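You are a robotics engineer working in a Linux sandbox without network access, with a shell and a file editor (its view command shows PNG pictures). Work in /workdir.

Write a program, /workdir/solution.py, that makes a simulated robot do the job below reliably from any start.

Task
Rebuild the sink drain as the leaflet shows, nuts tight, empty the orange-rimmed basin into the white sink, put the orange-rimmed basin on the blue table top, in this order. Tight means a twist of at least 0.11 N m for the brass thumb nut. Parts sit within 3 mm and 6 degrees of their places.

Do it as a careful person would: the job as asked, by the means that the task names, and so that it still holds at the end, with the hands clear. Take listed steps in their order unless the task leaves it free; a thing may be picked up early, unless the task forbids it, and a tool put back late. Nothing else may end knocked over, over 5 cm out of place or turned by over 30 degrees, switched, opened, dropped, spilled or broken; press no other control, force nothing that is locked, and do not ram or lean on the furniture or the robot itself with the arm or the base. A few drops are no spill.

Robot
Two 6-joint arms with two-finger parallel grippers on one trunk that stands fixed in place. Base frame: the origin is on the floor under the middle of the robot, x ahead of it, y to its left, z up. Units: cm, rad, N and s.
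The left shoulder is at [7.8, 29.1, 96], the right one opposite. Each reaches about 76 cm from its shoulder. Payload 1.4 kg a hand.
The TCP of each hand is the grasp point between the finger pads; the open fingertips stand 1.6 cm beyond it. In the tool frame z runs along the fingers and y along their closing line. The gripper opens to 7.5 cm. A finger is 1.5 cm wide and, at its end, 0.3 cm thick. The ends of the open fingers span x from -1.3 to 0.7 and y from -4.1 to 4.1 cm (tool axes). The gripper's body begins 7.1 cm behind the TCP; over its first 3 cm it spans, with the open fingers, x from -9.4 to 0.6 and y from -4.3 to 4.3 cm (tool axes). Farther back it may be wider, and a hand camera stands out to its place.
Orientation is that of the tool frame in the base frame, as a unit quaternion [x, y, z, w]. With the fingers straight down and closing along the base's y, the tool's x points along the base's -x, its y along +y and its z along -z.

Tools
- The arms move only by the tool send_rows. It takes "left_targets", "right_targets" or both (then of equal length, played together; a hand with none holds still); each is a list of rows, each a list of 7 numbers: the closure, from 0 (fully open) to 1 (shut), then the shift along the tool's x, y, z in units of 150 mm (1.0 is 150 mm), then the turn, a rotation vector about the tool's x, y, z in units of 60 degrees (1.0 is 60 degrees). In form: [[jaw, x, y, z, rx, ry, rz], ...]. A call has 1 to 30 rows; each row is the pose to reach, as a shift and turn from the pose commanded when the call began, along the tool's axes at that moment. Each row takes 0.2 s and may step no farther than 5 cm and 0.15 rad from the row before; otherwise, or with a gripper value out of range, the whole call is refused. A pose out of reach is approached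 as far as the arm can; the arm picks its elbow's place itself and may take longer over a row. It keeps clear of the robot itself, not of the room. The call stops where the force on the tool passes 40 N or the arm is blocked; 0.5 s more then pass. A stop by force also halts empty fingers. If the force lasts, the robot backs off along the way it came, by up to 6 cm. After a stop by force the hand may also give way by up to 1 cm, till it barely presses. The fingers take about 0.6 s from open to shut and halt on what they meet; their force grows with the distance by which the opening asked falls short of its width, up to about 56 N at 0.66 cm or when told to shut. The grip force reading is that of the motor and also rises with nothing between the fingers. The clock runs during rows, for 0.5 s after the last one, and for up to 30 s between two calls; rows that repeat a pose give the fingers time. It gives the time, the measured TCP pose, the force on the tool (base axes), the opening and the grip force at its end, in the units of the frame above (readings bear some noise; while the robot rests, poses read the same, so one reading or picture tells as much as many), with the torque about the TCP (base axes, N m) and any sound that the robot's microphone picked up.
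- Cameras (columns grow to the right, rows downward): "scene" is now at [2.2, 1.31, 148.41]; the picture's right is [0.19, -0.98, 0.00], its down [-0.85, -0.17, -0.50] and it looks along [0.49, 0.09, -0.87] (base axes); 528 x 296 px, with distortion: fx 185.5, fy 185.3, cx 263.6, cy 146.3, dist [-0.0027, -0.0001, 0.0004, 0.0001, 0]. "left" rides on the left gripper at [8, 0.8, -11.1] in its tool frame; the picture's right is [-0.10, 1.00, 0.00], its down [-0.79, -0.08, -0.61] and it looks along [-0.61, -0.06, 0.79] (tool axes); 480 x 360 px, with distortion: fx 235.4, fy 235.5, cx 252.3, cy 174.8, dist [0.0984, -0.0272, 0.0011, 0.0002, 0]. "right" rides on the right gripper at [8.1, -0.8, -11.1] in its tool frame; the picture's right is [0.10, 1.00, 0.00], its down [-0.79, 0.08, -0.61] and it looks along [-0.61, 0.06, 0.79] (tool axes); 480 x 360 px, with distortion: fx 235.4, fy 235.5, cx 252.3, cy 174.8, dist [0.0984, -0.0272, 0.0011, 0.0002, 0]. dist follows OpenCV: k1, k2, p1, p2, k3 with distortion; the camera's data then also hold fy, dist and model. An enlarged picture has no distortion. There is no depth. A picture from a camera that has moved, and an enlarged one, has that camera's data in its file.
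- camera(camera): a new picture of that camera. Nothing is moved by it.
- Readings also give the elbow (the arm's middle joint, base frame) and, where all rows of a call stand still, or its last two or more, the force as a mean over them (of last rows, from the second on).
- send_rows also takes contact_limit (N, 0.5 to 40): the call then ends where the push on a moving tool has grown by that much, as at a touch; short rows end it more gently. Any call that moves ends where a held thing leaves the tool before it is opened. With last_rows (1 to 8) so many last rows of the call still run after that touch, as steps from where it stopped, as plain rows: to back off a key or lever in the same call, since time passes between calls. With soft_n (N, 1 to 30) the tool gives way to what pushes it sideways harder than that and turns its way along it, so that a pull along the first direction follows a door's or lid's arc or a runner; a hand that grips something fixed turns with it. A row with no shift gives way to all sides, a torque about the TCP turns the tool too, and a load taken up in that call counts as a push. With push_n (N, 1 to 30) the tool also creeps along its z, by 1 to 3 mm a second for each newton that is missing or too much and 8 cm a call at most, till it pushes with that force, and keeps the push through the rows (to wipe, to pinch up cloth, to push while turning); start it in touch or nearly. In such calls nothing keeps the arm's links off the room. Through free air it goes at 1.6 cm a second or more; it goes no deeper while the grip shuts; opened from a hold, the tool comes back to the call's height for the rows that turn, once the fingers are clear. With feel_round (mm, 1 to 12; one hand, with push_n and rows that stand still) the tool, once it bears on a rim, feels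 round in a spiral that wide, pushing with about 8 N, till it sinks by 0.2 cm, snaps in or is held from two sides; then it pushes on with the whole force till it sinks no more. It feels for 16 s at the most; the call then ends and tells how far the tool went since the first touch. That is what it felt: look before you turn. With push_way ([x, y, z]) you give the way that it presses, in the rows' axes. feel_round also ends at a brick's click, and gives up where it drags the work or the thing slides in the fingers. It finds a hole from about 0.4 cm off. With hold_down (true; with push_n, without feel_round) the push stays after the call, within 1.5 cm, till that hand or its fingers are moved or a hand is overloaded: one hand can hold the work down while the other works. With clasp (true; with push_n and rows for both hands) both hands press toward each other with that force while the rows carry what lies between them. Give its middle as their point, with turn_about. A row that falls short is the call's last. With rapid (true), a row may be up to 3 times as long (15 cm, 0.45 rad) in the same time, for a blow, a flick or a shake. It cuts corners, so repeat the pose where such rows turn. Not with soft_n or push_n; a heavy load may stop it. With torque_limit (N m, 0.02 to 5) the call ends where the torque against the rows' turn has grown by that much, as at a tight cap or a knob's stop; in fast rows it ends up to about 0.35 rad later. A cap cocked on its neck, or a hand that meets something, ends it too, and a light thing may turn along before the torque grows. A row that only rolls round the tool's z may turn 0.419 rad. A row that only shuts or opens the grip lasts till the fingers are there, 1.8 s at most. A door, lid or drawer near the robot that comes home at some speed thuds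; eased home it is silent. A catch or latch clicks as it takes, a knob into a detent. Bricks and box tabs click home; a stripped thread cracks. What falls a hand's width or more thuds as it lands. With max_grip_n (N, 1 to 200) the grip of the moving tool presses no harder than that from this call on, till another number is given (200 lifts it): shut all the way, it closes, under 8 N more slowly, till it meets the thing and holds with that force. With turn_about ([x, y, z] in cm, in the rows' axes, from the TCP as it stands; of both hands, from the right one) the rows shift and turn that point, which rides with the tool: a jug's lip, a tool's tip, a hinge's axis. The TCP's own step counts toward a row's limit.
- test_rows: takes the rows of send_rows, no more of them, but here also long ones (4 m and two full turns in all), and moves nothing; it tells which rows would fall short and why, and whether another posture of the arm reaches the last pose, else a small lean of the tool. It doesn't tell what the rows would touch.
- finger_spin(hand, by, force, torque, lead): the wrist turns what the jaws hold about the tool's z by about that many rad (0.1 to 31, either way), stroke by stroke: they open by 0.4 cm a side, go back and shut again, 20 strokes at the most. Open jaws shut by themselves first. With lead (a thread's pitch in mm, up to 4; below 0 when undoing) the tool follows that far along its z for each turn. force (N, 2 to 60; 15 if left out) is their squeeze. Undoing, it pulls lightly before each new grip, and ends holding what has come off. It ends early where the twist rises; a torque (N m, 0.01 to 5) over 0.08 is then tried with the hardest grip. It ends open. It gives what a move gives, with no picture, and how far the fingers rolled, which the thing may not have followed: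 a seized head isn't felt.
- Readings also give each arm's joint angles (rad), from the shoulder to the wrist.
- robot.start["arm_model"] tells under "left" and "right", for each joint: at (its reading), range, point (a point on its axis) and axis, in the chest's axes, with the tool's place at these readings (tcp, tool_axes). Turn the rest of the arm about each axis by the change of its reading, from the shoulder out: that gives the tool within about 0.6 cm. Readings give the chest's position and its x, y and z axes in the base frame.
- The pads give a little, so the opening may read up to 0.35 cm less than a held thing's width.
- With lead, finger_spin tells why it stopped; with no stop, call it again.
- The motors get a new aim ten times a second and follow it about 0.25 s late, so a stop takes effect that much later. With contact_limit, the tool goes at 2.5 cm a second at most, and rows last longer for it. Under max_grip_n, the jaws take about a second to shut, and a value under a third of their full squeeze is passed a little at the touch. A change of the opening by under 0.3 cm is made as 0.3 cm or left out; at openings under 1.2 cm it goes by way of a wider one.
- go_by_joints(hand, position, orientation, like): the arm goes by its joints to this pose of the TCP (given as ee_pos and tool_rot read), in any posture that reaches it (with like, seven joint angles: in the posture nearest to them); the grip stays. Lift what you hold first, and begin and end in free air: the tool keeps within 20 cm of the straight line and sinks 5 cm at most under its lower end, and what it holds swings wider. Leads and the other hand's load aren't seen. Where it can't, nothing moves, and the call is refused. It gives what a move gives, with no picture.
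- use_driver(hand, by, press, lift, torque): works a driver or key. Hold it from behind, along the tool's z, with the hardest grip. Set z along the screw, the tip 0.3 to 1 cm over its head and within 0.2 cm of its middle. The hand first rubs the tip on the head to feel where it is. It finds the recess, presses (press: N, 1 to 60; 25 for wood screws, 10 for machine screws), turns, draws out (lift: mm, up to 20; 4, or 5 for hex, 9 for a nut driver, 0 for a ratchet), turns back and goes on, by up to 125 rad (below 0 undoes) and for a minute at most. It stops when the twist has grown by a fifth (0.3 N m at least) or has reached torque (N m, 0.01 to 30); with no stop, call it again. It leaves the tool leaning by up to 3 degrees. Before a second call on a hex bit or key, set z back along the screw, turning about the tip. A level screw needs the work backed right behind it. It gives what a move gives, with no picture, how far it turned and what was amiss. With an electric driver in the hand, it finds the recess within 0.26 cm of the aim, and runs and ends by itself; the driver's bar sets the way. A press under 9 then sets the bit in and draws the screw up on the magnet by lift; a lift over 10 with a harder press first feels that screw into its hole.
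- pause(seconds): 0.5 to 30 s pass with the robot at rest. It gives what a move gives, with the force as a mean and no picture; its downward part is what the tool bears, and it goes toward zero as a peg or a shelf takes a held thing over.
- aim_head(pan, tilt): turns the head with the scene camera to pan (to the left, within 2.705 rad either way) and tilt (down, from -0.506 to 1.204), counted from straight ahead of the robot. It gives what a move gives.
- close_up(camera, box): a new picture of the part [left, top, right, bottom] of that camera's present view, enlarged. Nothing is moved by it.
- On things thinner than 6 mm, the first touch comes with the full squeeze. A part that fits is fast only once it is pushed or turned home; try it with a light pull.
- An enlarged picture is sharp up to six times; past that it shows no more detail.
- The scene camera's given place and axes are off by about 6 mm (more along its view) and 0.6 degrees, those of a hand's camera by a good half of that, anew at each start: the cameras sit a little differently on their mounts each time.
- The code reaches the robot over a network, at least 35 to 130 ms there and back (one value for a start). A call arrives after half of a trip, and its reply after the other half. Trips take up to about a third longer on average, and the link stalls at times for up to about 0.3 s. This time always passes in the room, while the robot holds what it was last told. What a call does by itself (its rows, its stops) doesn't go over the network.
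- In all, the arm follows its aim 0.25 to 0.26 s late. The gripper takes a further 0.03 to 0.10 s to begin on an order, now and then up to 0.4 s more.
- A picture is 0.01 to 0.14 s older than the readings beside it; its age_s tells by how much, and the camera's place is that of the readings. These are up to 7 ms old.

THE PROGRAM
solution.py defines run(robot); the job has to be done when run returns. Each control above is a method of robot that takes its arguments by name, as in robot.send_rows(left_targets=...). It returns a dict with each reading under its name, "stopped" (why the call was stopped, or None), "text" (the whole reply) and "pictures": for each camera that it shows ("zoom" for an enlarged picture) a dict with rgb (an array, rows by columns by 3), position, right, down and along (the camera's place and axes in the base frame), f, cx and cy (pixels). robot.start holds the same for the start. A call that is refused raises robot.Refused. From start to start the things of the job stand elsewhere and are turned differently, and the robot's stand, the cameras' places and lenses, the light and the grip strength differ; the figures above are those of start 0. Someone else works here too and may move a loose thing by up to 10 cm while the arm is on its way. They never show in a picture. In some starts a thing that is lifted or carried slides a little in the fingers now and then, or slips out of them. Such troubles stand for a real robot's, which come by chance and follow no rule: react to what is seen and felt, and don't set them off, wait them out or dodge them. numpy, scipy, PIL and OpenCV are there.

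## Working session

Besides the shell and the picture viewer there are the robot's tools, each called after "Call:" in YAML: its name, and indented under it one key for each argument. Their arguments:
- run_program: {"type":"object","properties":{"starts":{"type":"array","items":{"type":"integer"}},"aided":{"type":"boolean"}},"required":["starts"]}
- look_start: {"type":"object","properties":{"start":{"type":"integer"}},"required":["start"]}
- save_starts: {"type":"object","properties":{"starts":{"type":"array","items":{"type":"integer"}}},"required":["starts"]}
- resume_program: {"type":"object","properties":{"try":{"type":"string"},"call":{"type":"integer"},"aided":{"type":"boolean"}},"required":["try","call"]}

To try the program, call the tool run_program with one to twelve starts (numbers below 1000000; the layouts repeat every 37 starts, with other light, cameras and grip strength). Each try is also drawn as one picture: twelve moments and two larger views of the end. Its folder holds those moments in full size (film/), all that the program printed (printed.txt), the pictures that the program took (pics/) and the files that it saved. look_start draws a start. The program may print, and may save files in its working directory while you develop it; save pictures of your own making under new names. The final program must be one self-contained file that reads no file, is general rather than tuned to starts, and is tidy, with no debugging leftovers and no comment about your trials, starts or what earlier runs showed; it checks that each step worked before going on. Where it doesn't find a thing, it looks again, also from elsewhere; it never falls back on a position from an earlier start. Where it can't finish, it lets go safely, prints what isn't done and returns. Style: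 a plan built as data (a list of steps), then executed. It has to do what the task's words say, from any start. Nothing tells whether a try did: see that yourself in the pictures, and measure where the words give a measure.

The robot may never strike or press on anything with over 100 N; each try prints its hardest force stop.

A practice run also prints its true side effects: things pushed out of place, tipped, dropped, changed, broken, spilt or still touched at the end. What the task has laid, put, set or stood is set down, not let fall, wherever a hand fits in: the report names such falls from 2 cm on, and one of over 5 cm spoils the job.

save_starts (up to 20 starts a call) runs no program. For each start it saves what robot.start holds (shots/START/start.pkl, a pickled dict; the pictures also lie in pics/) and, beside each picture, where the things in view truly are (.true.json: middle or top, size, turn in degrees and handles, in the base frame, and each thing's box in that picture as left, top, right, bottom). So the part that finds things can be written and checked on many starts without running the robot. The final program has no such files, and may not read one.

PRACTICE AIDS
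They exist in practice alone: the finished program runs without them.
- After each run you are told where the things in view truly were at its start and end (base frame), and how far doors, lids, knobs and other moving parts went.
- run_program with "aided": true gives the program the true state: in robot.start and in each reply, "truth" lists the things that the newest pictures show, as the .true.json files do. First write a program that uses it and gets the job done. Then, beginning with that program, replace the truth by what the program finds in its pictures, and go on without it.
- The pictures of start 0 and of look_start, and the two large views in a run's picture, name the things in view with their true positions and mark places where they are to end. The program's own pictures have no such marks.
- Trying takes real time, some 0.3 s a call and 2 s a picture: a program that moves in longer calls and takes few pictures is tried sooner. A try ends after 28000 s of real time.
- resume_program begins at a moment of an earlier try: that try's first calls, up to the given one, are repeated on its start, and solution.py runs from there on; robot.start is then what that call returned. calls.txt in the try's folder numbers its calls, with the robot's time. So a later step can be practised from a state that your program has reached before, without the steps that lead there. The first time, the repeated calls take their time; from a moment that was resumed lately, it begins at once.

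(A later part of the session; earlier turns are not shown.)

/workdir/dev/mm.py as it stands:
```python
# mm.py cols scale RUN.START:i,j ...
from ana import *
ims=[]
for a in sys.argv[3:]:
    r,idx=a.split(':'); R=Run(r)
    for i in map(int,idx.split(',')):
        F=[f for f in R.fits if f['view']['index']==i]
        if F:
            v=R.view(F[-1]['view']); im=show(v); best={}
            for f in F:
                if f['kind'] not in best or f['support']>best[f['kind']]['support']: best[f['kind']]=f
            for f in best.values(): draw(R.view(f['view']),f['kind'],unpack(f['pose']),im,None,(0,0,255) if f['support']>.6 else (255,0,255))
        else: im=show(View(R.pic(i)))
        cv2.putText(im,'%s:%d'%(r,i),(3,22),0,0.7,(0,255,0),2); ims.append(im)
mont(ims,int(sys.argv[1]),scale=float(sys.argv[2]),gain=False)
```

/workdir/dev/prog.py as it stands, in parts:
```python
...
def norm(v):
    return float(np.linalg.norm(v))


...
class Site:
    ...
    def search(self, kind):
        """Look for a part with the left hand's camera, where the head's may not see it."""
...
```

```bash
cd /workdir/dev && grep -v "fit#" ../runs/052_start80/lines.txt | sed -n '/hair sieve/,$p' | grep -v "creep\|best_hand" | cut -c1-200 | sed -n '44,75p'; grep -h "set_gap . 2.80" ../runs/05*/lines.txt ../runs/048*/lines.txt -B1 | cut -c1-60 | head -30; python3 mm.py 3 1.0 52.80:54,55,57,58,61,62; ls ../runs/052_start80/pics | sed -n '55,66p'
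```

```text
[268 408s p62] sight_held True p62 moved [ 0.    0.01 -0.  ] held [31.98  0.64 69.48] ax[-0.2  0.1] yaw -74.2 sieve[32.4  0.7 69.8] y-16.0 t0
[272 412s p62] > let_go  L 71.50
[273 414s p62] set_gap l 0.60 -> 0.67 0N sieve[32.6  0.1 67.7] y-22.0 t5
[274 415s p62] < let_go = None  sieve[32.6  0.3 70.7] y-22.0 t6
[274 415s p62] < set_aside = None (8.0s) sieve[32.6  0.3 70.7] y-22.0 t6
[274 415s p62] TROUBLE the sieve needs another grip sieve[32.6  0.3 70.7] y-22.0 t6
[274 415s p62] > let_go  L 73.50
[275 416s p62] < let_go = None  sieve[32.5  0.3 72.7] y-22.0 t6
[275 416s p62] > let_go  R 96.40
[275 416s p62] < let_go = None  sieve[32.5  0.3 72.7] y-22.0 t6
[277 422s p63] survey grate[47.9 38.3] nut[25.4 25.4] nut[28.3 42.4] sieve[15.9 52.3 96. ] y104.0 t20
[281 434s p64] < sight_drain  L p64 [41.58  0.11 67.  ] = [41.52  0.08 66.98]  sieve[40.1  1.8 72.9] y-2.0 t13
[281 434s p64] < sight_in_drain  L sieve [0. 0. 0.] = None  sieve[40.1  1.8 72.9] y-2.0 t13
[284 438s p65] < sight_drain  L p65 [41.58  0.11 67.  ] = [41.42  0.02 66.98]  sieve[39.2  0.5 72.5] y31.0 t11
[284 438s p65] < sight_in_drain  L sieve [0. 0. 0.] = None  sieve[39.2  0.5 72.5] y31.0 t11
[299 473s p70] TROUBLE the sieve was not found sieve[33.4  4.  81.6] y-45.0 t19
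[299 473s p70] > let_go  L 83.86
[300 476s p70] < let_go = None  sieve[33.4  4.  83.5] y-46.0 t19
[300 476s p70] > let_go  R 96.40
[300 476s p70] < let_go = None  sieve[33.4  4.  83.5] y-46.0 t19
[302 482s p71] survey grate[47.9 38.3] nut[25.4 25.4] nut[28.3 42.4] sieve[16.  52.4 95.9] y101.0 t19
[306 494s p72] < sight_drain  L p72 [41.58  0.11 67.  ] = [41.52  0.07 66.96]  sieve[40.3  1.7 72.9] y-6.0 t11
[306 494s p72] < sight_in_drain  L sieve [0. 0. 0.] = None  sieve[40.3  1.7 72.9] y-6.0 t11
[309 498s p73] < sight_drain  L p73 [41.58  0.11 67.  ] = [41.41  0.05 66.99]  sieve[39.3  0.4 72.7] y29.0 t10
[309 498s p73] < sight_in_drain  L sieve [0. 0. 0.] = None  sieve[39.3  0.4 72.7] y29.0 t10
[324 533s p78] TROUBLE the sieve was not found sieve[33.4  4.  81.5] y-49.0 t17
[324 533s p78] > let_go  L 83.86
[325 536s p78] < let_go = None  sieve[33.4  3.9 83.4] y-49.0 t17
[325 536s p78] > let_go  R 96.40
[325 536s p78] < let_go = None  sieve[33.4  3.9 83.4] y-49.0 t17
[327 542s p79] survey grate[47.9 38.3] nut[25.4 25.4] nut[28.3 42.4] sieve[16.  52.5 96. ] y97.0 t16
[331 554s p80] < sight_drain  L p80 [41.58  0.11 67.  ] = [41.54  0.07 66.94]  sieve[40.2  1.7 72.8] y-9.0 t10
[219 360s p53] creep l tip [38.34 21.39 74.91] miss [0.   0.
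[220 362s p53] set_gap l 2.80 -> 2.46 0N sieve[38.4 21.5 74.
--
[246 355s p52] creep l tip [39.1  48.15 74.69] miss [ 0.01 -
[247 356s p52] set_gap l 2.80 -> 2.41 0N sieve[39.4 48.7 74.
--
[254 401s p54] creep l tip [51.55 25.47 74.85] miss [-0.05  
[255 403s p54] set_gap l 2.80 -> 2.40 0N sieve[50.2 24.3 74.
--
[273 395s p54] creep l tip [40.37 29.55 74.88] miss [ 0.01  
[274 396s p54] set_gap l 2.80 -> 2.51 0N sieve[41.6 29.7 74.
--
[244 373s p52] creep r tip [32.85 16.92 75.42] miss [ 0.17 -
[245 374s p52] set_gap r 2.80 -> 2.45 0N sieve[32.3 15.1 74.
--
[219 335s p50] creep l tip [43.64 16.81 74.84] miss [0.08 0.
[220 341s p50] set_gap l 2.80 -> 2.35 0N sieve[43.2 15.3 74.
--
[237 375s p54] creep r tip [44.54 15.43 75.33] miss [ 0.09 -
[238 376s p54] set_gap r 2.80 -> 2.46 0N sieve[44.2 13.7 74.
--
[225 336s p54] creep l tip [34.46 37.   74.89] miss [-0.02 -
[226 342s p54] set_gap l 2.80 -> 2.36 0N sieve[35.2 36.7 74.
--
[246 365s p58] < sight_in_drain  L sieve [0. 0. 0.] = None  
[247 371s p58] set_gap l 2.80 -> 2.35 0N sieve[41.5  0.  72.
--
[265 392s p61] < sight_in_drain  L sieve [0. 0. 0.] = None  
[266 398s p61] set_gap l 2.80 -> 2.35 0N sieve[41.8  0.1 72.
--
091_zoom.json
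091_zoom.png
109_zoom.json
109_zoom.png
111_zoom.json
111_zoom.png
114_zoom.json
114_zoom.png
118_zoom.json
118_zoom.png
125_zoom.json
125_zoom.png
```

View /workdir/m.png

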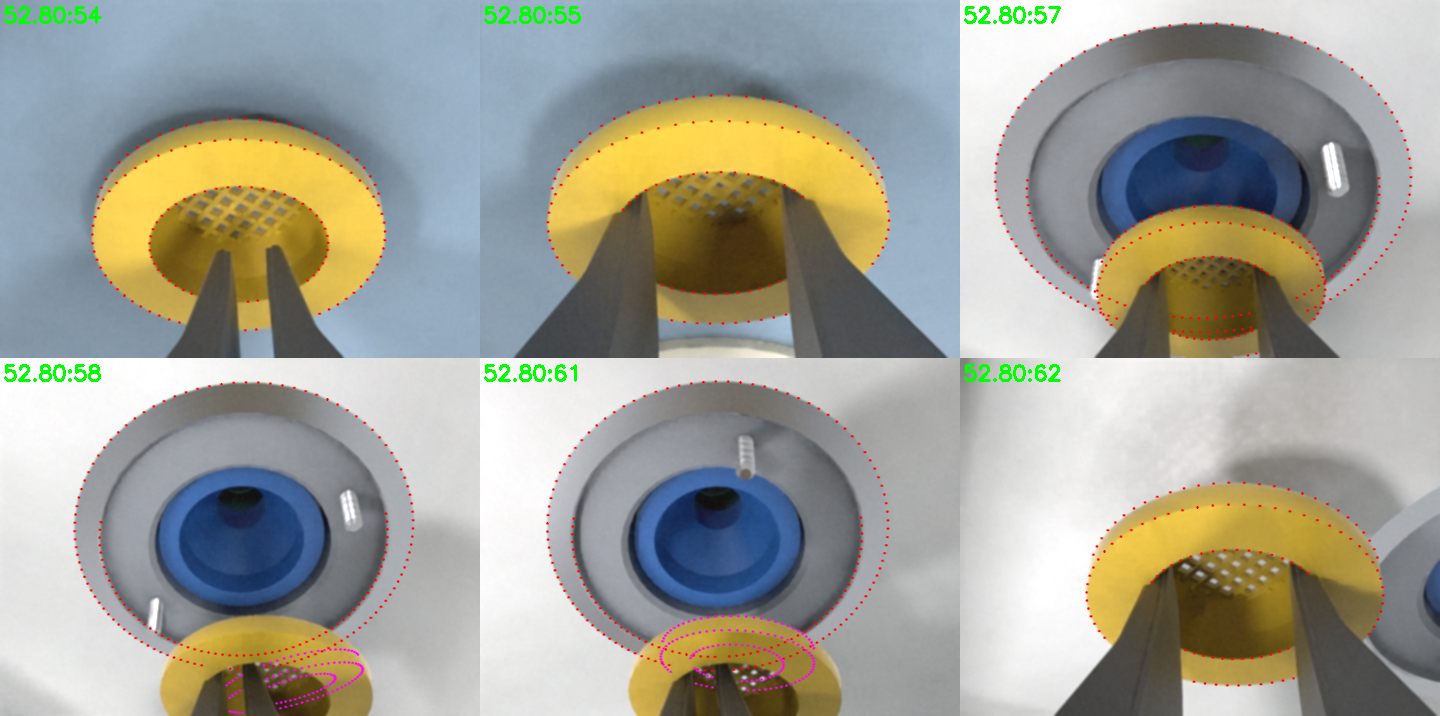

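```bash
cd /workdir/dev && python3 - <<'EOF'
import glob,re,numpy as np
for d in sorted(glob.glob('/workdir/runs/04[1-8]_*')+glob.glob('/workdir/runs/052_*')):
    try: L=[l for l in open(d+'/lines.txt').read().split('\n') if 'fit#' not in l]
    except: continue
    for i,l in enumerate(L):
        m=re.match(r'\[(\d+) (\d+)s p\d+\] set_gap (.) 2.80 -> (\S+) .*sieve\[(.*?)\] y(\S+) t(\d+)',l)
        if not m: continue
        p=re.match(r'\[(\d+) (\d+)s p\d+\] creep . tip \[(.*?)\].*sieve\[(.*?)\] y(\S+)',L[i-1])
        if not p: continue
        sp=[x for x in L[:i] if 'sight_part' in x][-1]; foot=np.array(re.search(r'= P\[(.*?)\]',sp)[1].split(),float)
        bh=[x for x in L[:i] if 'best_hand' in x and '= (' in x][-1]; _,h,lean=map(float,re.search(r'= \(. \((.*?)\)',bh)[1].split())
        tip=np.array(p[3].split(),float)
        rel=next((x for x in L[i:] if '< let_go' in x),'')
        z=re.search(r'sieve\[(.*?)\] y\S+ t(\d+)',rel)
        print(d[-11:],m[3],'gap',m[4],'dt',int(m[2])-int(p[2]),'depth %.2f'%(1.5-(tip[2]-foot[2])),'lean',lean,'relyaw %5.1f'%((float(m[6])-np.degrees(h))%360),'mod30 %4.1f mod22.5 %4.1f'%((float(m[6])-np.degrees(h))%30,(float(m[6])-np.degrees(h))%22.5),'after',z and (z[1].split()[2],z[2]))
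EOF
```

```text
041_start10 l gap 2.40 dt 1 depth 0.74 lean 0.35 relyaw 238.3 mod30 28.3 mod22.5 13.3 after ('65.5', '0')
041_start13 l gap 2.42 dt 1 depth 0.78 lean 0.35 relyaw 262.4 mod30 22.4 mod22.5 14.9 after ('65.5', '0')
/041_start4 r gap 2.40 dt 1 depth 0.60 lean 0.35 relyaw 114.4 mod30 24.4 mod22.5  1.9 after ('65.5', '0')
/041_start5 l gap 2.40 dt 2 depth 0.74 lean 0.45 relyaw  55.8 mod30 25.8 mod22.5 10.8 after ('65.5', '0')
/041_start7 l gap 2.39 dt 2 depth 0.81 lean 0.35 relyaw  61.6 mod30  1.6 mod22.5 16.6 after ('65.5', '0')
/041_start8 l gap 2.52 dt 2 depth 0.74 lean 0.1 relyaw  41.5 mod30 11.5 mod22.5 19.0 after ('65.5', '0')
/043_start1 l gap 2.38 dt 5 depth 0.78 lean 0.35 relyaw 124.1 mod30  4.1 mod22.5 11.6 after ('65.5', '0')
043_start12 l gap 2.46 dt 1 depth 0.63 lean 0.35 relyaw 113.0 mod30 23.0 mod22.5  0.5 after ('65.5', '0')
/043_start2 l gap 2.31 dt 5 depth 0.76 lean 0.45 relyaw 266.2 mod30 26.2 mod22.5 18.7 after ('65.5', '0')
/043_start3 l gap 2.58 dt 2 depth 0.69 lean 0.35 relyaw 284.4 mod30 14.4 mod22.5 14.4 after ('65.5', '0')
/043_start6 l gap 2.45 dt 1 depth 0.75 lean 0.35 relyaw  50.5 mod30 20.5 mod22.5  5.5 after ('65.5', '0')
/043_start8 l gap 2.44 dt 2 depth 0.68 lean 0.1 relyaw  41.1 mod30 11.1 mod22.5 18.6 after ('65.5', '0')
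047_start11 l gap 2.43 dt 1 depth 0.66 lean 0.35 relyaw 203.2 mod30 23.2 mod22.5  0.7 after ('65.5', '0')
047_start14 l gap 2.46 dt 1 depth 0.75 lean 0.35 relyaw 157.7 mod30  7.7 mod22.5  0.2 after ('65.5', '0')
047_start16 l gap 2.39 dt 6 depth 0.66 lean 0.6 relyaw 346.4 mod30 16.4 mod22.5  8.9 after ('74.7', '0')
047_start16 l gap 2.45 dt 1 depth 0.69 lean 0.55 relyaw 309.9 mod30  9.9 mod22.5 17.4 after ('65.5', '0')
047_start17 l gap 2.54 dt 1 depth 0.81 lean 0.35 relyaw  19.0 mod30 19.0 mod22.5 19.0 after ('65.5', '0')
047_start18 l gap 2.44 dt 1 depth 0.70 lean 0.35 relyaw  75.2 mod30 15.2 mod22.5  7.7 after ('65.5', '0')
047_start19 l gap 2.45 dt 1 depth 0.73 lean 0.35 relyaw 199.5 mod30 19.5 mod22.5 19.5 after ('65.5', '0')
/047_start3 l gap 2.44 dt 2 depth 0.73 lean 0.35 relyaw 234.1 mod30 24.1 mod22.5  9.1 after ('65.5', '0')
048_start41 r gap 2.30 dt 6 depth 0.70 lean 0.35 relyaw 114.4 mod30 24.4 mod22.5  1.9 after ('65.5', '0')
048_start42 l gap 2.38 dt 6 depth 0.69 lean 0.45 relyaw  57.5 mod30 27.5 mod22.5 12.5 after ('65.5', '0')
048_start46 r gap 2.39 dt 2 depth 0.53 lean 0.35 relyaw 324.3 mod30 24.3 mod22.5  9.3 after ('65.5', '0')
048_start50 l gap 2.44 dt 1 depth 0.81 lean 0.35 relyaw 261.6 mod30 21.6 mod22.5 14.1 after ('72.3', '7')
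048_start52 l gap 2.46 dt 1 depth 0.82 lean 0.35 relyaw 141.9 mod30 21.9 mod22.5  6.9 after ('65.5', '0')
048_start53 l gap 2.40 dt 6 depth 0.77 lean 0.6 relyaw 349.2 mod30 19.2 mod22.5 11.7 after ('65.5', '0')
052_start74 l gap 2.46 dt 2 depth 0.79 lean 0.35 relyaw 192.3 mod30 12.3 mod22.5 12.3 after ('65.5', '0')
052_start75 l gap 2.41 dt 1 depth 0.69 lean 0.35 relyaw 122.5 mod30  2.5 mod22.5 10.0 after ('65.5', '0')
052_start76 l gap 2.40 dt 2 depth 0.71 lean 0.45 relyaw 259.7 mod30 19.7 mod22.5 12.2 after ('65.5', '0')
052_start77 l gap 2.51 dt 1 depth 0.74 lean 0.35 relyaw 287.6 mod30 17.6 mod22.5 17.6 after ('65.5', '0')
052_start78 r gap 2.45 dt 1 depth 0.66 lean 0.35 relyaw 125.4 mod30  5.4 mod22.5 12.9 after ('65.5', '0')
052_start79 l gap 2.35 dt 6 depth 0.78 lean 0.45 relyaw  57.5 mod30 27.5 mod22.5 12.5 after ('74.7', '0')
052_start79 r gap 2.46 dt 1 depth 0.74 lean 0.5 relyaw 252.7 mod30 12.7 mod22.5  5.2 after ('65.5', '0')
052_start80 l gap 2.36 dt 6 depth 0.78 lean 0.35 relyaw  47.8 mod30 17.8 mod22.5  2.8 after ('72.2', '5')
052_start81 l gap 2.38 dt 6 depth 0.81 lean 0.35 relyaw  62.3 mod30  2.3 mod22.5 17.3 after ('65.5', '0')
```

```bash
cd /workdir/dev && grep -H "TROUBLE\|>>" ../runs/04[1378]*/lines.txt ../runs/052*/lines.txt | grep -v "torque\|twist" | sed 's/..\/runs\///; s/\/lines.txt//' | cut -c1-170 | awk -F: '{c[$1]++; if (c[$1]<=5) print}'
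```

```text
041_start1:[119 195s p30]   >> send_rows the right forearm leant on something, up to 47 N; hardest press of base, trunk or arm so far: 46 N; stopped in row 14 (right hand
041_start1:[120 197s p30]   >> send_rows the right forearm leant on something, up to 43 N; hardest press of base, trunk or arm so far: 46 N; stopped in row 10 (right hand
041_start1:[121 200s p30]   >> send_rows the right forearm leant on something, up to 42 N; hardest press of base, trunk or arm so far: 46 N; stopped in row 10 (right hand
041_start1:[121 200s p30] TROUBLE the right arm did not get where it should ball[46.9 -5.  60.8] y-37.0 t3
041_start1:[122 206s p30]   >> send_rows hardest press of base, trunk or arm so far: 46 N
041_start13:[398 714s p79] TROUBLE the nut is not where it was seen nut[38.  56.5 74.7] y-21.0 t0 nut2[46.9  8.9 67.5] y-74.0 t0
041_start2:[237 395s p46] TROUBLE the ring slipped out of the fingers ring[51.3 -4.4 69.9] y82.0 t2
041_start2:[250 424s p50] TROUBLE the ring is not where it was seen ring[52.3 -5.3 65.2] y21.0 t140
041_start2:[263 452s p54] TROUBLE the ring is not where it was seen ring[52.3 -5.3 65.2] y21.0 t140
041_start2:[290 515s p62] TROUBLE the ring was not found ring[52.3 -5.3 65.2] y21.0 t140
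041_start2:[302 543s p66] TROUBLE the ring is not where it was seen ring[52.3 -5.3 65.2] y21.0 t140
041_start5:[364 716s p75] TROUBLE the nut does not go in nut[46.9 -6.1 67.5] y33.0 t0 nut2[ 46.6 -14.4  69.2] y-114.0 t1
041_start7:[400 732s p79] TROUBLE the nut is not seated nut[ 47.2 -10.1  67.5] y-180.0 t0 nut2[46.9 -1.1 67.5] y167.0 t0
041_start8:[143 239s p40] TROUBLE the ring slipped out of the fingers ring[33.9  9.  67.2] y-67.0 t180
043_start11:[83 154s p26] TROUBLE the ball is not where it was seen ball[21.4 16.  75.1] y162.0 t0
043_start11:[90 176s p28] TROUBLE the ball is not where it was seen ball[21.4 16.  75.1] y162.0 t0
043_start11:[97 198s p30] TROUBLE the ball is not where it was seen ball[21.4 16.  75.1] y162.0 t0
043_start11:[104 220s p32] TROUBLE the ball is not where it was seen ball[21.4 16.  75.1] y162.0 t0
043_start11:[111 243s p34] TROUBLE the ball is not where it was seen ball[21.4 16.  75.1] y162.0 t0
043_start3:[46 96s p19] TROUBLE the cup is not where it was seen cup[53.8 39.3 76. ] y-180.0 t0
043_start3:[509 710s p84] TROUBLE the grate does not go in grate[46.9  4.9 71. ] y-94.0 t0
043_start3:[524 730s p86] TROUBLE the grate does not go in grate[47.2  4.5 71. ] y-94.0 t0
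043_start3:[532 743s p87] TROUBLE the grate needs another grip grate[36.9 -1.  67.9] y-170.0 t0
043_start3:[565 794s p94] TROUBLE the grate does not go in grate[47.3  4.8 71. ] y-143.0 t0
043_start8:[464 669s p80] TROUBLE the grate does not go in grate[42.1 -0.3 71.1] y91.0 t1
043_start8:[479 690s p82] TROUBLE the grate does not go in grate[42.4 -0.2 71. ] y91.0 t1
043_start8:[487 701s p83] TROUBLE the grate needs another grip grate[31.9 -6.1 67.9] y79.0 t0
043_start8:[520 758s p90] TROUBLE the grate does not go in grate[42.3 -0.5 70.9] y21.0 t0
043_start8:[535 779s p92] TROUBLE the grate does not go in grate[42.2 -0.4 71. ] y21.0 t0
043_start9:[49 95s p21] TROUBLE the cup is not where it was seen cup[20.7 32.9 76. ] y-152.0 t0
043_start9:[54 104s p23] TROUBLE the cup is not where it was seen cup[20.7 32.9 76. ] y-152.0 t0
043_start9:[59 113s p25] TROUBLE the cup is not where it was seen cup[20.7 32.9 76. ] y-152.0 t0
043_start9:[64 123s p27] TROUBLE the cup is not where it was seen cup[20.7 32.9 76. ] y-152.0 t0
043_start9:[69 132s p29] TROUBLE the cup is not where it was seen cup[20.7 32.9 76. ] y-152.0 t0
047_start11:[84 149s p26] TROUBLE the ball is not where it was seen ball[21.4 16.  75.1] y162.0 t0
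047_start11:[98 182s p29]   >> send_rows right hand out of reach, approached as far as the arm can: row 1 (row 1: the arm would meet the robot's body; short by 0.7 cm and
047_start11:[98 182s p29] TROUBLE the right hand was stopped ball[21.4 16.  75.1] y162.0 t0
047_start11:[240 391s p55] TROUBLE the sieve is not where it was seen sieve[36.6 13.2 74.7] y177.0 t0
047_start16:[134 238s p35] TROUBLE the ring is not where it was seen ring[43.2 17.7 74.4] y-112.0 t0
047_start16:[245 403s p53] TROUBLE the sieve slipped out of the fingers sieve[59.8 17.5 74.7] y-24.0 t0
047_start16:[448 862s p83] TROUBLE the nut is not between the fingers nut[51.9 -6.1 67.5] y21.0 t0 nut2[ 53.7 -13.1  67.5] y-23.0 t0
047_start19:[183 295s p39] TROUBLE the ring is not where it was seen ring[23.6 14.4 74.4] y-109.0 t0
047_start19:[321 505s p70] TROUBLE the nut is not where it was seen nut[29.6 40.9 74.7] y-169.0 t0 nut2[21.3  8.4 74.7] y-79.0 t0
047_start19:[415 804s p80] TROUBLE the nut is not where it was seen nut[33.9 34.4 74.7] y-152.0 t0 nut2[41.9 -6.1 67.5] y2.0 t0
047_start3:[186 288s p48] TROUBLE the sieve is not where it was seen sieve[37.1 33.8 74.7] y-74.0 t0
047_start9:[122 195s p32] TROUBLE the ball is not seated ball[39.7 -7.5 69.7] y154.0 t10
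047_start9:[147 256s p39] TROUBLE the ball was not found ball[ 15.9 -51.8  96.4] y56.0 t14
047_start9:[171 319s p46] TROUBLE the ball was not found ball[ 15.6 -51.8  96.7] y56.0 t14
047_start9:[183 360s p49] TROUBLE the ball is not where it was seen ball[ 16.  -51.9  96.8] y56.0 t14
047_start9:[207 421s p56] TROUBLE the ball was not found ball[ 15.9 -51.8  96.5] y56.0 t14
048_start41:[505 1092s p83]   >> send_rows stopped in row 5 (right hand): the arm was blocked; the commanded pose is now the measured one
048_start42:[459 988s p85]   >> send_rows stopped in row 3 (right hand): the force on the tool passed its limit at 45 N (the readings are from after the stop); the comman
048_start44:[171 270s p39] TROUBLE the ring slipped out of the fingers ring[47.1 -4.9 64.9] y-178.0 t15
048_start44:[189 305s p44] TROUBLE the ring is not where it was seen ring[47.1 -4.9 64.9] y-178.0 t15
048_start44:[208 354s p49] TROUBLE the ring is not where it was seen ring[47.1 -4.9 64.9] y-178.0 t15
048_start44:[225 386s p54] TROUBLE the ring is not where it was seen ring[47.1 -4.9 64.9] y-179.0 t13
048_start44:[242 422s p59] TROUBLE the ring is not where it was seen ring[47.1 -4.9 64.9] y-179.0 t11
048_start46:[52 100s p19] TROUBLE the fingers missed the cup cup[28.2 35.8 76. ] y-154.0 t0
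048_start47:[201 296s p46]   >> send_rows stopped in row 7 (left hand): the force on the tool passed its limit at 40 N (the readings are from after the stop); the command
048_start47:[203 298s p47]   >> send_rows stopped in row 5 (left hand): the force on the tool passed its limit at 43 N (the readings are from after the stop); the command
048_start47:[204 299s p47]   >> send_rows stopped in row 5 (left hand): the force on the tool passed its limit at 44 N (the readings are from after the stop); the command
048_start47:[205 300s p47]   >> send_rows stopped in row 5 (left hand): the force on the tool passed its limit at 43 N (the readings are from after the stop); the command
048_start47:[205 300s p47] TROUBLE the left arm did not get where it should sieve[36.3 53.8 74.7] y-77.0 t0
048_start50:[256 370s p56] TROUBLE the sieve is not seated sieve[47.3  5.4 72.3] y-139.0 t7
048_start50:[281 424s p64] TROUBLE the sieve was not found sieve[37.9  8.9 81.4] y177.0 t22
048_start50:[306 478s p72] TROUBLE the sieve was not found sieve[37.9  8.7 81.4] y175.0 t21
048_start50:[331 533s p80] TROUBLE the sieve was not found sieve[37.8  8.8 81.5] y172.0 t19
048_start50:[356 589s p88] TROUBLE the sieve was not found sieve[37.7  8.6 81.5] y168.0 t18
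048_start52:[274 416s p52] TROUBLE the funnel is not where it was seen funnel[56.7 31.3 75.7] y79.0 t0
048_start53:[64 127s p22] TROUBLE the cup needs another grip cup[ 43.7 -14.5  68.8] y-11.0 t0
052_start74:[177 299s p43] TROUBLE the funnel needs another grip funnel[37.1 -4.9 68.5] y-77.0 t0
052_start76:[242 382s p51] TROUBLE the sieve is not where it was seen sieve[50.2 24.4 74.7] y-105.0 t0
052_start77:[337 481s p70]   >> send_rows stopped in row 11 (left hand): the held thing left the tool; the commanded pose is now the measured one
052_start77:[337 481s p70] TROUBLE the nut slipped out of the fingers nut[32.6 47.4 74.7] y-66.0 t0 nut2[50.4 27.9 74.7] y86.0 t180
052_start77:[454 919s p78] TROUBLE the nut does not get tight nut[32.6 47.4 74.7] y-66.0 t0 nut2[46.9  8.9 67.6] y49.0 t179
052_start77:[552 1346s p81] TROUBLE the nut does not get tight nut[32.6 47.4 74.7] y-66.0 t0 nut2[46.9  8.9 67.5] y126.0 t179
052_start77:[650 1774s p84] TROUBLE the nut does not get tight nut[32.6 47.4 74.7] y-66.0 t0 nut2[46.9  8.9 67.6] y160.0 t179
052_start79:[223 346s p51] TROUBLE the sieve slipped out of the fingers sieve[44.2 13.7 74.7] y-59.0 t0
052_start80:[247 371s p58] TROUBLE the sieve is not seated sieve[41.5  0.  72. ] y17.0 t1
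052_start80:[266 398s p61] TROUBLE the sieve is not seated sieve[41.8  0.1 72.2] y-29.0 t0
052_start80:[274 415s p62] TROUBLE the sieve needs another grip sieve[32.6  0.3 70.7] y-22.0 t6
052_start80:[299 473s p70] TROUBLE the sieve was not found sieve[33.4  4.  81.6] y-45.0 t19
052_start80:[324 533s p78] TROUBLE the sieve was not found sieve[33.4  4.  81.5] y-49.0 t17
```

```bash
cd /workdir/dev && python3 mm.py 3 1.0 52.77:68,69,70,72,73,74,76,77,80; sed -n 1,140p src/b_vision.py
```

```text
# ------------------------------------------------------------------ pictures

class View:
    """A picture with its camera's pose and lens."""

    def __init__(self, picture, white=None):
        self.raw = cv2.GaussianBlur(picture["rgb"].astype(np.float32), (0, 0), 0.9)
        self.height, self.width = self.raw.shape[:2]
        axes = np.array([picture["right"], picture["down"], picture["along"]], float).T
        self.read = Pose(picture["position"], Rotation.from_matrix(axes).as_matrix())
        self.camera = self.read
        self.focal = np.array([picture["f"], picture.get("fy", picture["f"])], float)
        self.middle = np.array([picture["cx"], picture["cy"]], float)
        self.distortion = np.array(picture.get("dist", np.zeros(5)), float)
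        self.joints = self.tool = self.solids = None
        self.balance(np.full(3, 170.0) if white is None else white)

    def balance(self, white):
        self.image = ((self.raw + 3) / white).astype(np.float32)

    def pixels(self, points):
        inside = (np.asarray(points, float) - self.camera.p) @ self.camera.R
        depth = np.maximum(inside[..., 2], 1e-3)
        x, y = inside[..., 0] / depth, inside[..., 1] / depth
        r = np.minimum(x * x + y * y, 2.5)
        k1, k2, p1, p2, k3 = self.distortion
        grow = 1 + r * (k1 + r * (k2 + r * k3))
        return np.stack([x * grow + 2 * p1 * x * y + p2 * (r + 2 * x * x),
                         y * grow + 2 * p2 * x * y + p1 * (r + 2 * y * y)], -1) * self.focal + self.middle

    def rays(self, pixels):
        pixels = np.asarray(pixels, float)
        plain = ((pixels - self.middle) / self.focal).reshape(-1, 1, 2)
        if self.distortion.any():
            plain = cv2.undistortPoints(plain, np.eye(3), self.distortion)
        rays = np.c_[plain.reshape(-1, 2), np.ones(len(plain))] @ self.camera.R.T
        return rays.reshape(pixels.shape[:-1] + (3,))

    def on_level(self, pixels, z):
        rays = self.rays(pixels)
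        return self.camera.p + rays * ((z - self.camera.p[2]) / np.minimum(rays[..., 2:], -1e-3))

    def colours(self, pixels):
        grid = np.asarray(pixels, np.float32)
        flat = grid if grid.ndim == 3 else grid.reshape(1, -1, 2)
        found = cv2.remap(self.image, flat[..., 0], flat[..., 1], cv2.INTER_LINEAR, borderMode=cv2.BORDER_REPLICATE)
        return found.reshape(grid.shape[:-1] + (3,))

    def within(self, pixels, border=2):
        u, v = pixels[..., 0], pixels[..., 1]
        return (u >= border) & (v >= border) & (u < self.width - 1 - border) & (v < self.height - 1 - border)

    def sees(self, points):
        """Which points lie in the picture, and not behind the camera's own hand."""
        seen = self.within(self.pixels(points))
        if self.solids is not None:
            to_tool = self.tool.inverse()
            seen &= ~hidden_by(self.solids, to_tool(self.camera.p), to_tool(points))
        return seen

    def scale(self, point):
        """Pixels for each cm at that point."""
        return self.focal[0] / max(1.0, (point - self.camera.p) @ self.camera.axis)

    def box_round(self, points, zoom=6.0):
        """The box to enlarge to have these points in it."""
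        pixels = self.pixels(points)
        size = np.array([self.width, self.height], float)
        low, high = np.clip(pixels.min(0), 0, size), np.clip(pixels.max(0), 0, size)
        half = size / 2 * np.clip(((high - low) / size).max(), 1 / zoom, 1)
        middle = np.clip((low + high) / 2, half, size - half)
        return [float(x) for x in np.r_[middle - half, middle + half]]


def hue(colours):
    """Redness and blueness against green, and brightness, of white-balanced colours."""
    red, green, blue = colours[..., 0], colours[..., 1], colours[..., 2]
    return np.log(red / green), np.log(blue / green), (red + green + blue) / 3


def looks_like(kind, colours):
    """From 0 to 1, how well the colours suit that kind of thing."""
    red, blue, bright = hue(colours)
    if kind == "cup":
        return ramp(red, -0.33, -0.55) * ramp(blue, 0.25, 0.1)
    if kind == "funnel":
        return ramp(blue, 0.3, 0.45)
    if kind == "sieve":
        return ramp(blue, -0.35, -0.6) * ramp(red, 0.6, 0.45)
    if kind == "nut":
        return ramp(blue, -0.12, -0.3) * ramp(red, 0.6, 0.45)
    if kind in ("ball", "basin"):
        return ramp(red, 0.3, 0.55)
    if kind == "grate":
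        return ramp(blue, -0.02, -0.07) * ramp(blue, -0.45, -0.3) * ramp(bright, 0.25, 0.4) * ramp(np.abs(red), 0.2, 0.12)
    if kind == "ring":
        return ramp(bright, 0.34, 0.22) * ramp(np.abs(red), 0.35, 0.22) * ramp(np.abs(blue), 0.35, 0.22)
    return ramp(np.abs(red), 0.22, 0.14) * ramp(np.abs(blue), 0.22, 0.14)


# ------------------------------------------------------------------ fitting round things to a picture

@dataclass(frozen=True)
class Rim:
    """A circle of a thing; its own surface lies inside (1) or outside (-1) of it."""
    radius: float
    z: float
    solid: int = 1
    arc: str = "all"        # or the half that is "near" to or "far" from the camera


RIMS = {
    "cup": [Rim(2.01, 4.0), Rim(1.755, 4.0, -1)],
    "ball": [],
    "ring": [Rim(2.9, 0.13, 1, "near"), Rim(2.89, 0.67, 1, "far"), Rim(2.44, 0.77, -1, "near"),
             Rim(2.4, 0.03, -1, "far")],
    "funnel": [Rim(2.89, 3.4), Rim(2.2, 3.4, -1), Rim(2.89, 2.7, 1, "near")],
    "sieve": [Rim(2.9, 1.5), Rim(1.78, 1.5, -1), Rim(2.89, 0.98, 1, "near")],
    "grate": [Rim(4.7, 0.3), Rim(4.7, 0.02, 1, "near")],
    "nut": [Rim(0.88, 1.4), Rim(0.26, 1.4, -1), Rim(0.885, 0.0, 1, "near")],
    "basin": [Rim(14.25, 11.5), Rim(12.85, 10.15, -1, "far")],
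    "drain": [Rim(FLANGE_RADIUS, 0.0), Rim(4.82, -0.08), Rim(3.03, -0.62)],
    "flange": [Rim(FLANGE_RADIUS, 0.0), Rim(4.82, -0.08, 1, "far")],
}


@dataclass
class Fit:
    pose: Pose
    support: float          # the share of the visible outline at which an edge was found
    seen: float             # the share of the outline that is visible
    weight: np.ndarray      # what the edges tell of place and tilt, as an information matrix
    error: float

    def good(self, support=0.6, seen=0.3):
        return self.support >= support and self.seen >= seen


def outline(kind, pose, eye):
```

View /workdir/m.png

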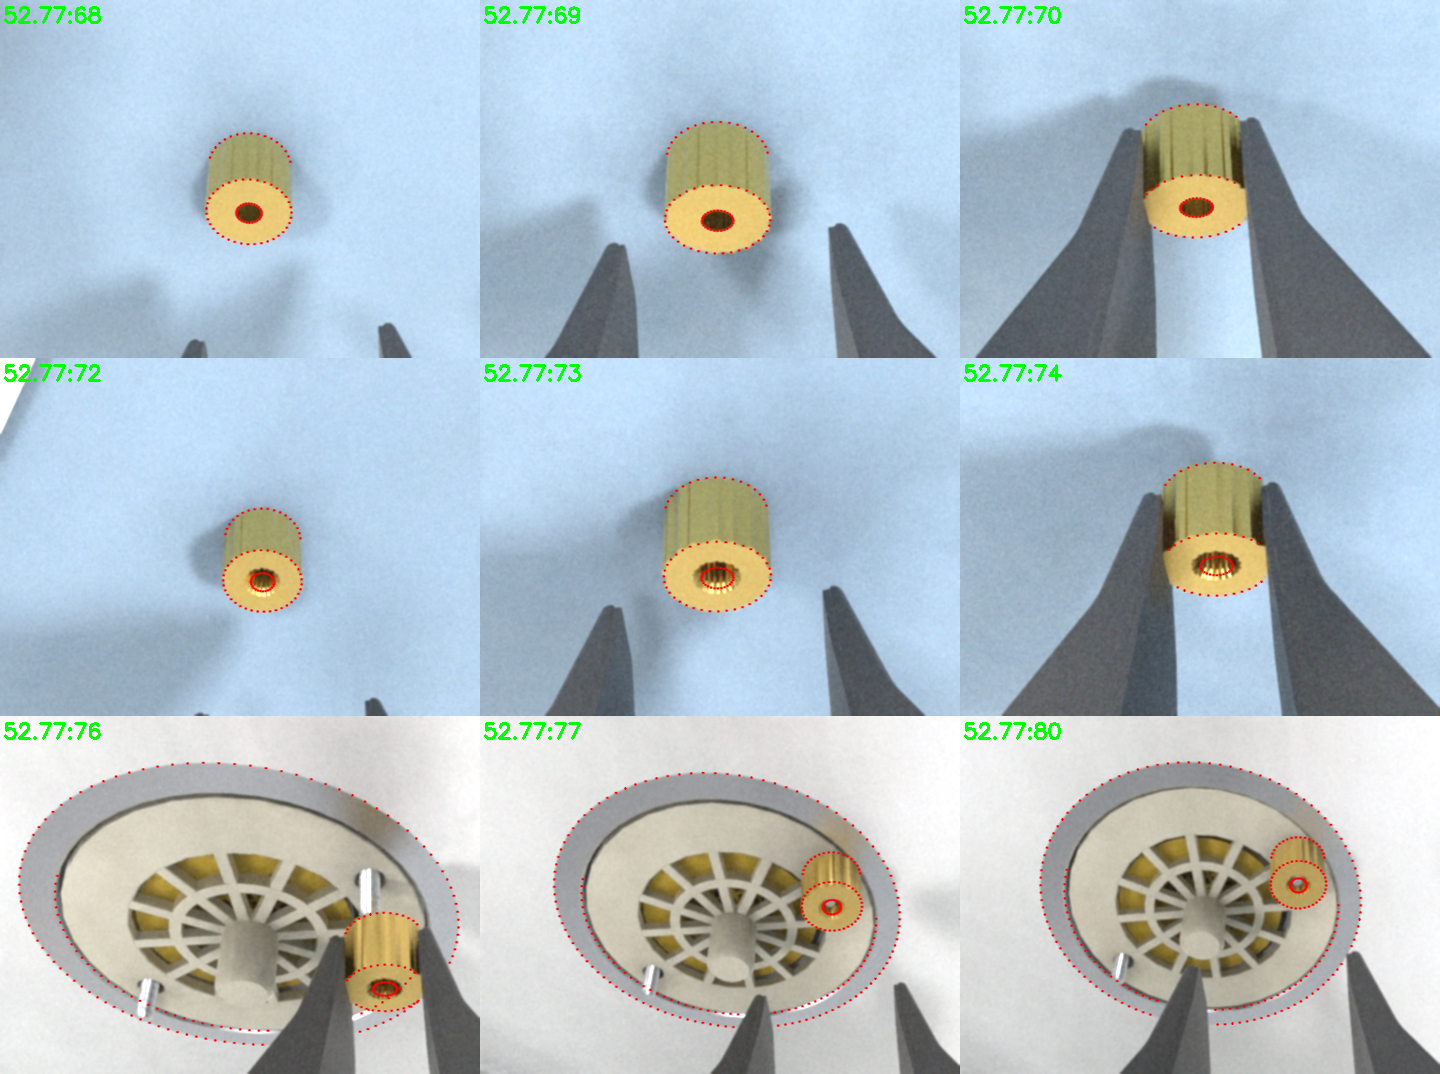

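```bash
cd /workdir/dev && grep -v "fit#" ../runs/052_start79/lines.txt | sed -n '/hair sieve/,/survey.*survey/p' | cut -c1-200 | sed -n '8,20p'; grep -v "fit#" ../runs/047_start16/lines.txt | grep -B8 -A3 "sieve slipped" | cut -c1-200; echo; grep -h "sight_held" ../runs/04[78]*/lines.txt ../runs/052*/lines.txt | python3 -c "
import sys,re,numpy as np
for l in sys.stdin:
    m=re.search(r'moved \[(.*?)\]',l); v=np.array(m[1].split(),float)
    if np.linalg.norm(v)>0.3 or 'False' in l: print(l[:190].rstrip())
"
```

```text
[216 333s p49] creep l tip [43.81 17.05 76.46] miss [-0.04 -0.   -0.04] F [-0. -0.  1.] gap 0.67  sieve[43.3 15.4 74.7] y40.0 t0
[217 333s p50] < sight_part  L sieve P[43.52 16.97 74.12] t0.01 0.30 = P[43.52 16.95 74.12] t0.01  sieve[43.3 15.4 74.7] y40.0 t0
[218 334s p50] creep l tip [43.74 16.98 76.  ] miss [-0.02 -0.09 -0.08] F [-1.  0.  1.] gap 0.67  sieve[43.3 15.4 74.7] y40.0 t0
[219 335s p50] creep l tip [43.64 16.81 74.84] miss [0.08 0.07 0.04] F [1. 0. 2.] gap 0.67  sieve[43.3 15.4 74.7] y40.0 t0
[220 341s p50] set_gap l 2.80 -> 2.35 0N sieve[43.2 15.3 74.8] y38.0 t1
[222 342s p51] sight_held True p51 moved [0.15 0.04 0.04] held [43.09 17.03 75.5 ] ax[-0.6 -0.8] yaw -0.0 sieve[42.8 15.5 76.1] y38.0 t1
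[222 342s p51] < take = L  sieve[42.8 15.5 76.1] y38.0 t1
[222 342s p51] > lower_in  L [0. 0. 0.] -0.55 -2.25
[223 346s p51] TROUBLE the sieve slipped out of the fingers sieve[44.2 13.7 74.7] y-59.0 t0
[223 346s p51] > let_go  L 73.26
[224 348s p51] set_gap l 0.60 -> 0.55 0N sieve[44.2 13.7 74.7] y-59.0 t0
[225 349s p51] < let_go = None  sieve[44.2 13.7 74.7] y-59.0 t0
[225 349s p51] > let_go  R 96.40
[237 386s p51] creep l tip [43.52 37.94 76.01] miss [-0.11 -0.06 -0.04] F [-0.  1.  0.] gap 0.65  sieve[43.5 38.7 74.7] y4.0 t0
[238 386s p52] < sight_part L sieve P[43.07 37.65 73.67] t0.02 0.30 = P[43.07 37.63 73.74] t0.02  sieve[43.5 38.7 74.7] y4.0 t0
[239 387s p52] creep l tip [43.46 37.67 75.46] miss [-0.02  0.04  0.08] F [0. 1. 1.] gap 0.65  sieve[43.5 38.7 74.7] y4.0 t0
[240 388s p52] creep l tip [43.36 37.67 74.58] miss [ 0.08  0.04 -0.09] F [1. 0. 2.] gap 0.65  sieve[43.5 38.7 74.7] y4.0 t0
[241 394s p52] set_gap l 2.80 -> 2.39 0N sieve[43.5 38.8 74.8] y-1.0 t3
[243 395s p53] sight_held True p53 moved [ 0.09 -0.02  0.02] held [42.77 37.51 75.22] ax[ 0.1 -0.1] yaw 0.4 sieve[42.9 38.6 76.2] y-1.0 t2
[243 395s p53] < take = L  sieve[42.9 38.6 76.2] y-1.0 t2
[243 395s p53] > lower_in  L [0. 0. 0.] -0.53 -2.25
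[245 403s p53] TROUBLE the sieve slipped out of the fingers sieve[59.8 17.5 74.7] y-24.0 t0
[245 403s p53] > let_go  L 73.36
[246 404s p53] set_gap l 0.60 -> 0.53 0N sieve[59.8 17.5 74.7] y-24.0 t0
[247 406s p53] < let_go = None  sieve[59.8 17.5 74.7] y-24.0 t0

[114 207s p33] sight_held False p33 moved [0. 0. 0.] held [21.23 17.39 75.83] ax[ 0.2 -0.1] yaw 0.1 ball[21.3 15.9 76.8] y162.0 t0
[56 109s p21] sight_held True p21 moved [-0.09  0.03  0.45] held [45.34 26.85 74.8 ] ax[-3.6 -0.2] yaw -0.1 cup[45.3 27.9 77.1] y54.0 t6
[93 166s p28] sight_held False p28 moved [0. 0. 0.] held [65.65 14.13 74.67] ax[ 0.8 -0.5] yaw 0.4 ball[65.5 15.2 76. ] y166.0 t1
[160 258s p38] sight_held True p38 moved [-0.11  0.15 -0.32] held [28.7  18.71 76.2 ] ax[-4. -4.] yaw -0.2 ring[30.  19.1 76.3] y134.0 t5
[224 350s p52] sight_held True p52 moved [0.37 0.   0.16] held [56.58 16.2  74.77] ax[ 1.5 -0.4] yaw -0.1 sieve[57.9 16.6 75.4] y15.0 t2
[58 108s p22] sight_held False p22 moved [0. 0. 0.] held [19.93 33.15 75.96] ax[ 1.6 -1.7] yaw 0.1 cup[20.3 33.  77.8] y-146.0 t1
[96 165s p29] sight_held False p29 moved [0. 0. 0.] held [20.28 12.06 75.92] ax[0.2 0.5] yaw 0.1 ball[20.1 12.  76.4] y147.0 t2
[100 172s p30] sight_held True p30 moved [ 0.35 -0.   -0.05] held [ 37.01 -10.62  69.25] ax[-0.1 -0.2] yaw 9.9 ball[ 37.  -10.6  70.2] y131.0 t20
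[93 163s p28] sight_held False p28 moved [0. 0. 0.] held [45.2  12.32 75.36] ax[ 0.6 -0.1] yaw -0.1 ball[45.5 13.2 76.5] y-75.0 t1
[154 232s p37] sight_held True p37 moved [-0.05  0.1  -0.3 ] held [35.1  29.33 76.17] ax[-4.9 -4.1] yaw -0.2 ring[35.5 29.4 76.2] y67.0 t5
[92 154s p28] sight_held False p28 moved [0. 0. 0.] held [36.48 46.61 75.7 ] ax[0.1 0.1] yaw 0.1 ball[36.4 46.4 76.8] y-5.0 t0
[56 110s p21] sight_held True p21 moved [-0.17  0.13  0.32] held [43.99 29.14 75.46] ax[-2.1 -2.2] yaw -0.2 cup[45.3 27.9 77.6] y48.0 t4
[117 210s p33] sight_held False p33 moved [0. 0. 0.] held [64.08 16.62 74.73] ax[ 1.1 -0.1] yaw -0.1 ball[65.4 15.4 76. ] y167.0 t2
[94 164s p28] sight_held False p28 moved [0. 0. 0.] held [30.32 36.46 76.03] ax[ 0.5 -0.1] yaw -0.3 ball[30.7 36.5 77. ] y-76.0 t1
[138 237s p35] sight_held True p35 moved [-0.09  0.18 -0.38] held [29.71 20.72 76.17] ax[-2.7 -5.6] yaw -0.2 ring[29.7 20.8 76.2] y-49.0 t6
[188 306s p39] sight_held True p39 moved [-0.15  0.17 -0.4 ] held [37.53 17.51 76.32] ax[ 5.4 -4.7] yaw 0.3 ring[36.1 16.2 75.9] y87.0 t6
[215 317s p41] sight_held True p41 moved [ 0.04  0.08 -0.31] held [52.33 30.26 75.39] ax[-3.2 -2.6] yaw -0.3 ring[53.5 30.  75.7] y64.0 t3
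[94 160s p28] sight_held False p28 moved [0. 0. 0.] held [46.15 14.73 75.6 ] ax[ 0.6 -0.5] yaw 0.2 ball[45.6 13.3 76.6] y-75.0 t1
[184 286s p39] sight_held True p39 moved [-0.12  0.28 -0.22] held [46.   45.73 75.92] ax[ 2.6 -8.4] yaw -0.2 ring[45.9 43.9 76.2] y-17.0 t8
[94 164s p28] sight_held True p28 moved [-0.18  0.02 -0.27] held [27.22  6.88 76.74] ax[0.2 0.3] yaw -0.1 ball[26.9  5.4 77.2] y153.0 t1
```

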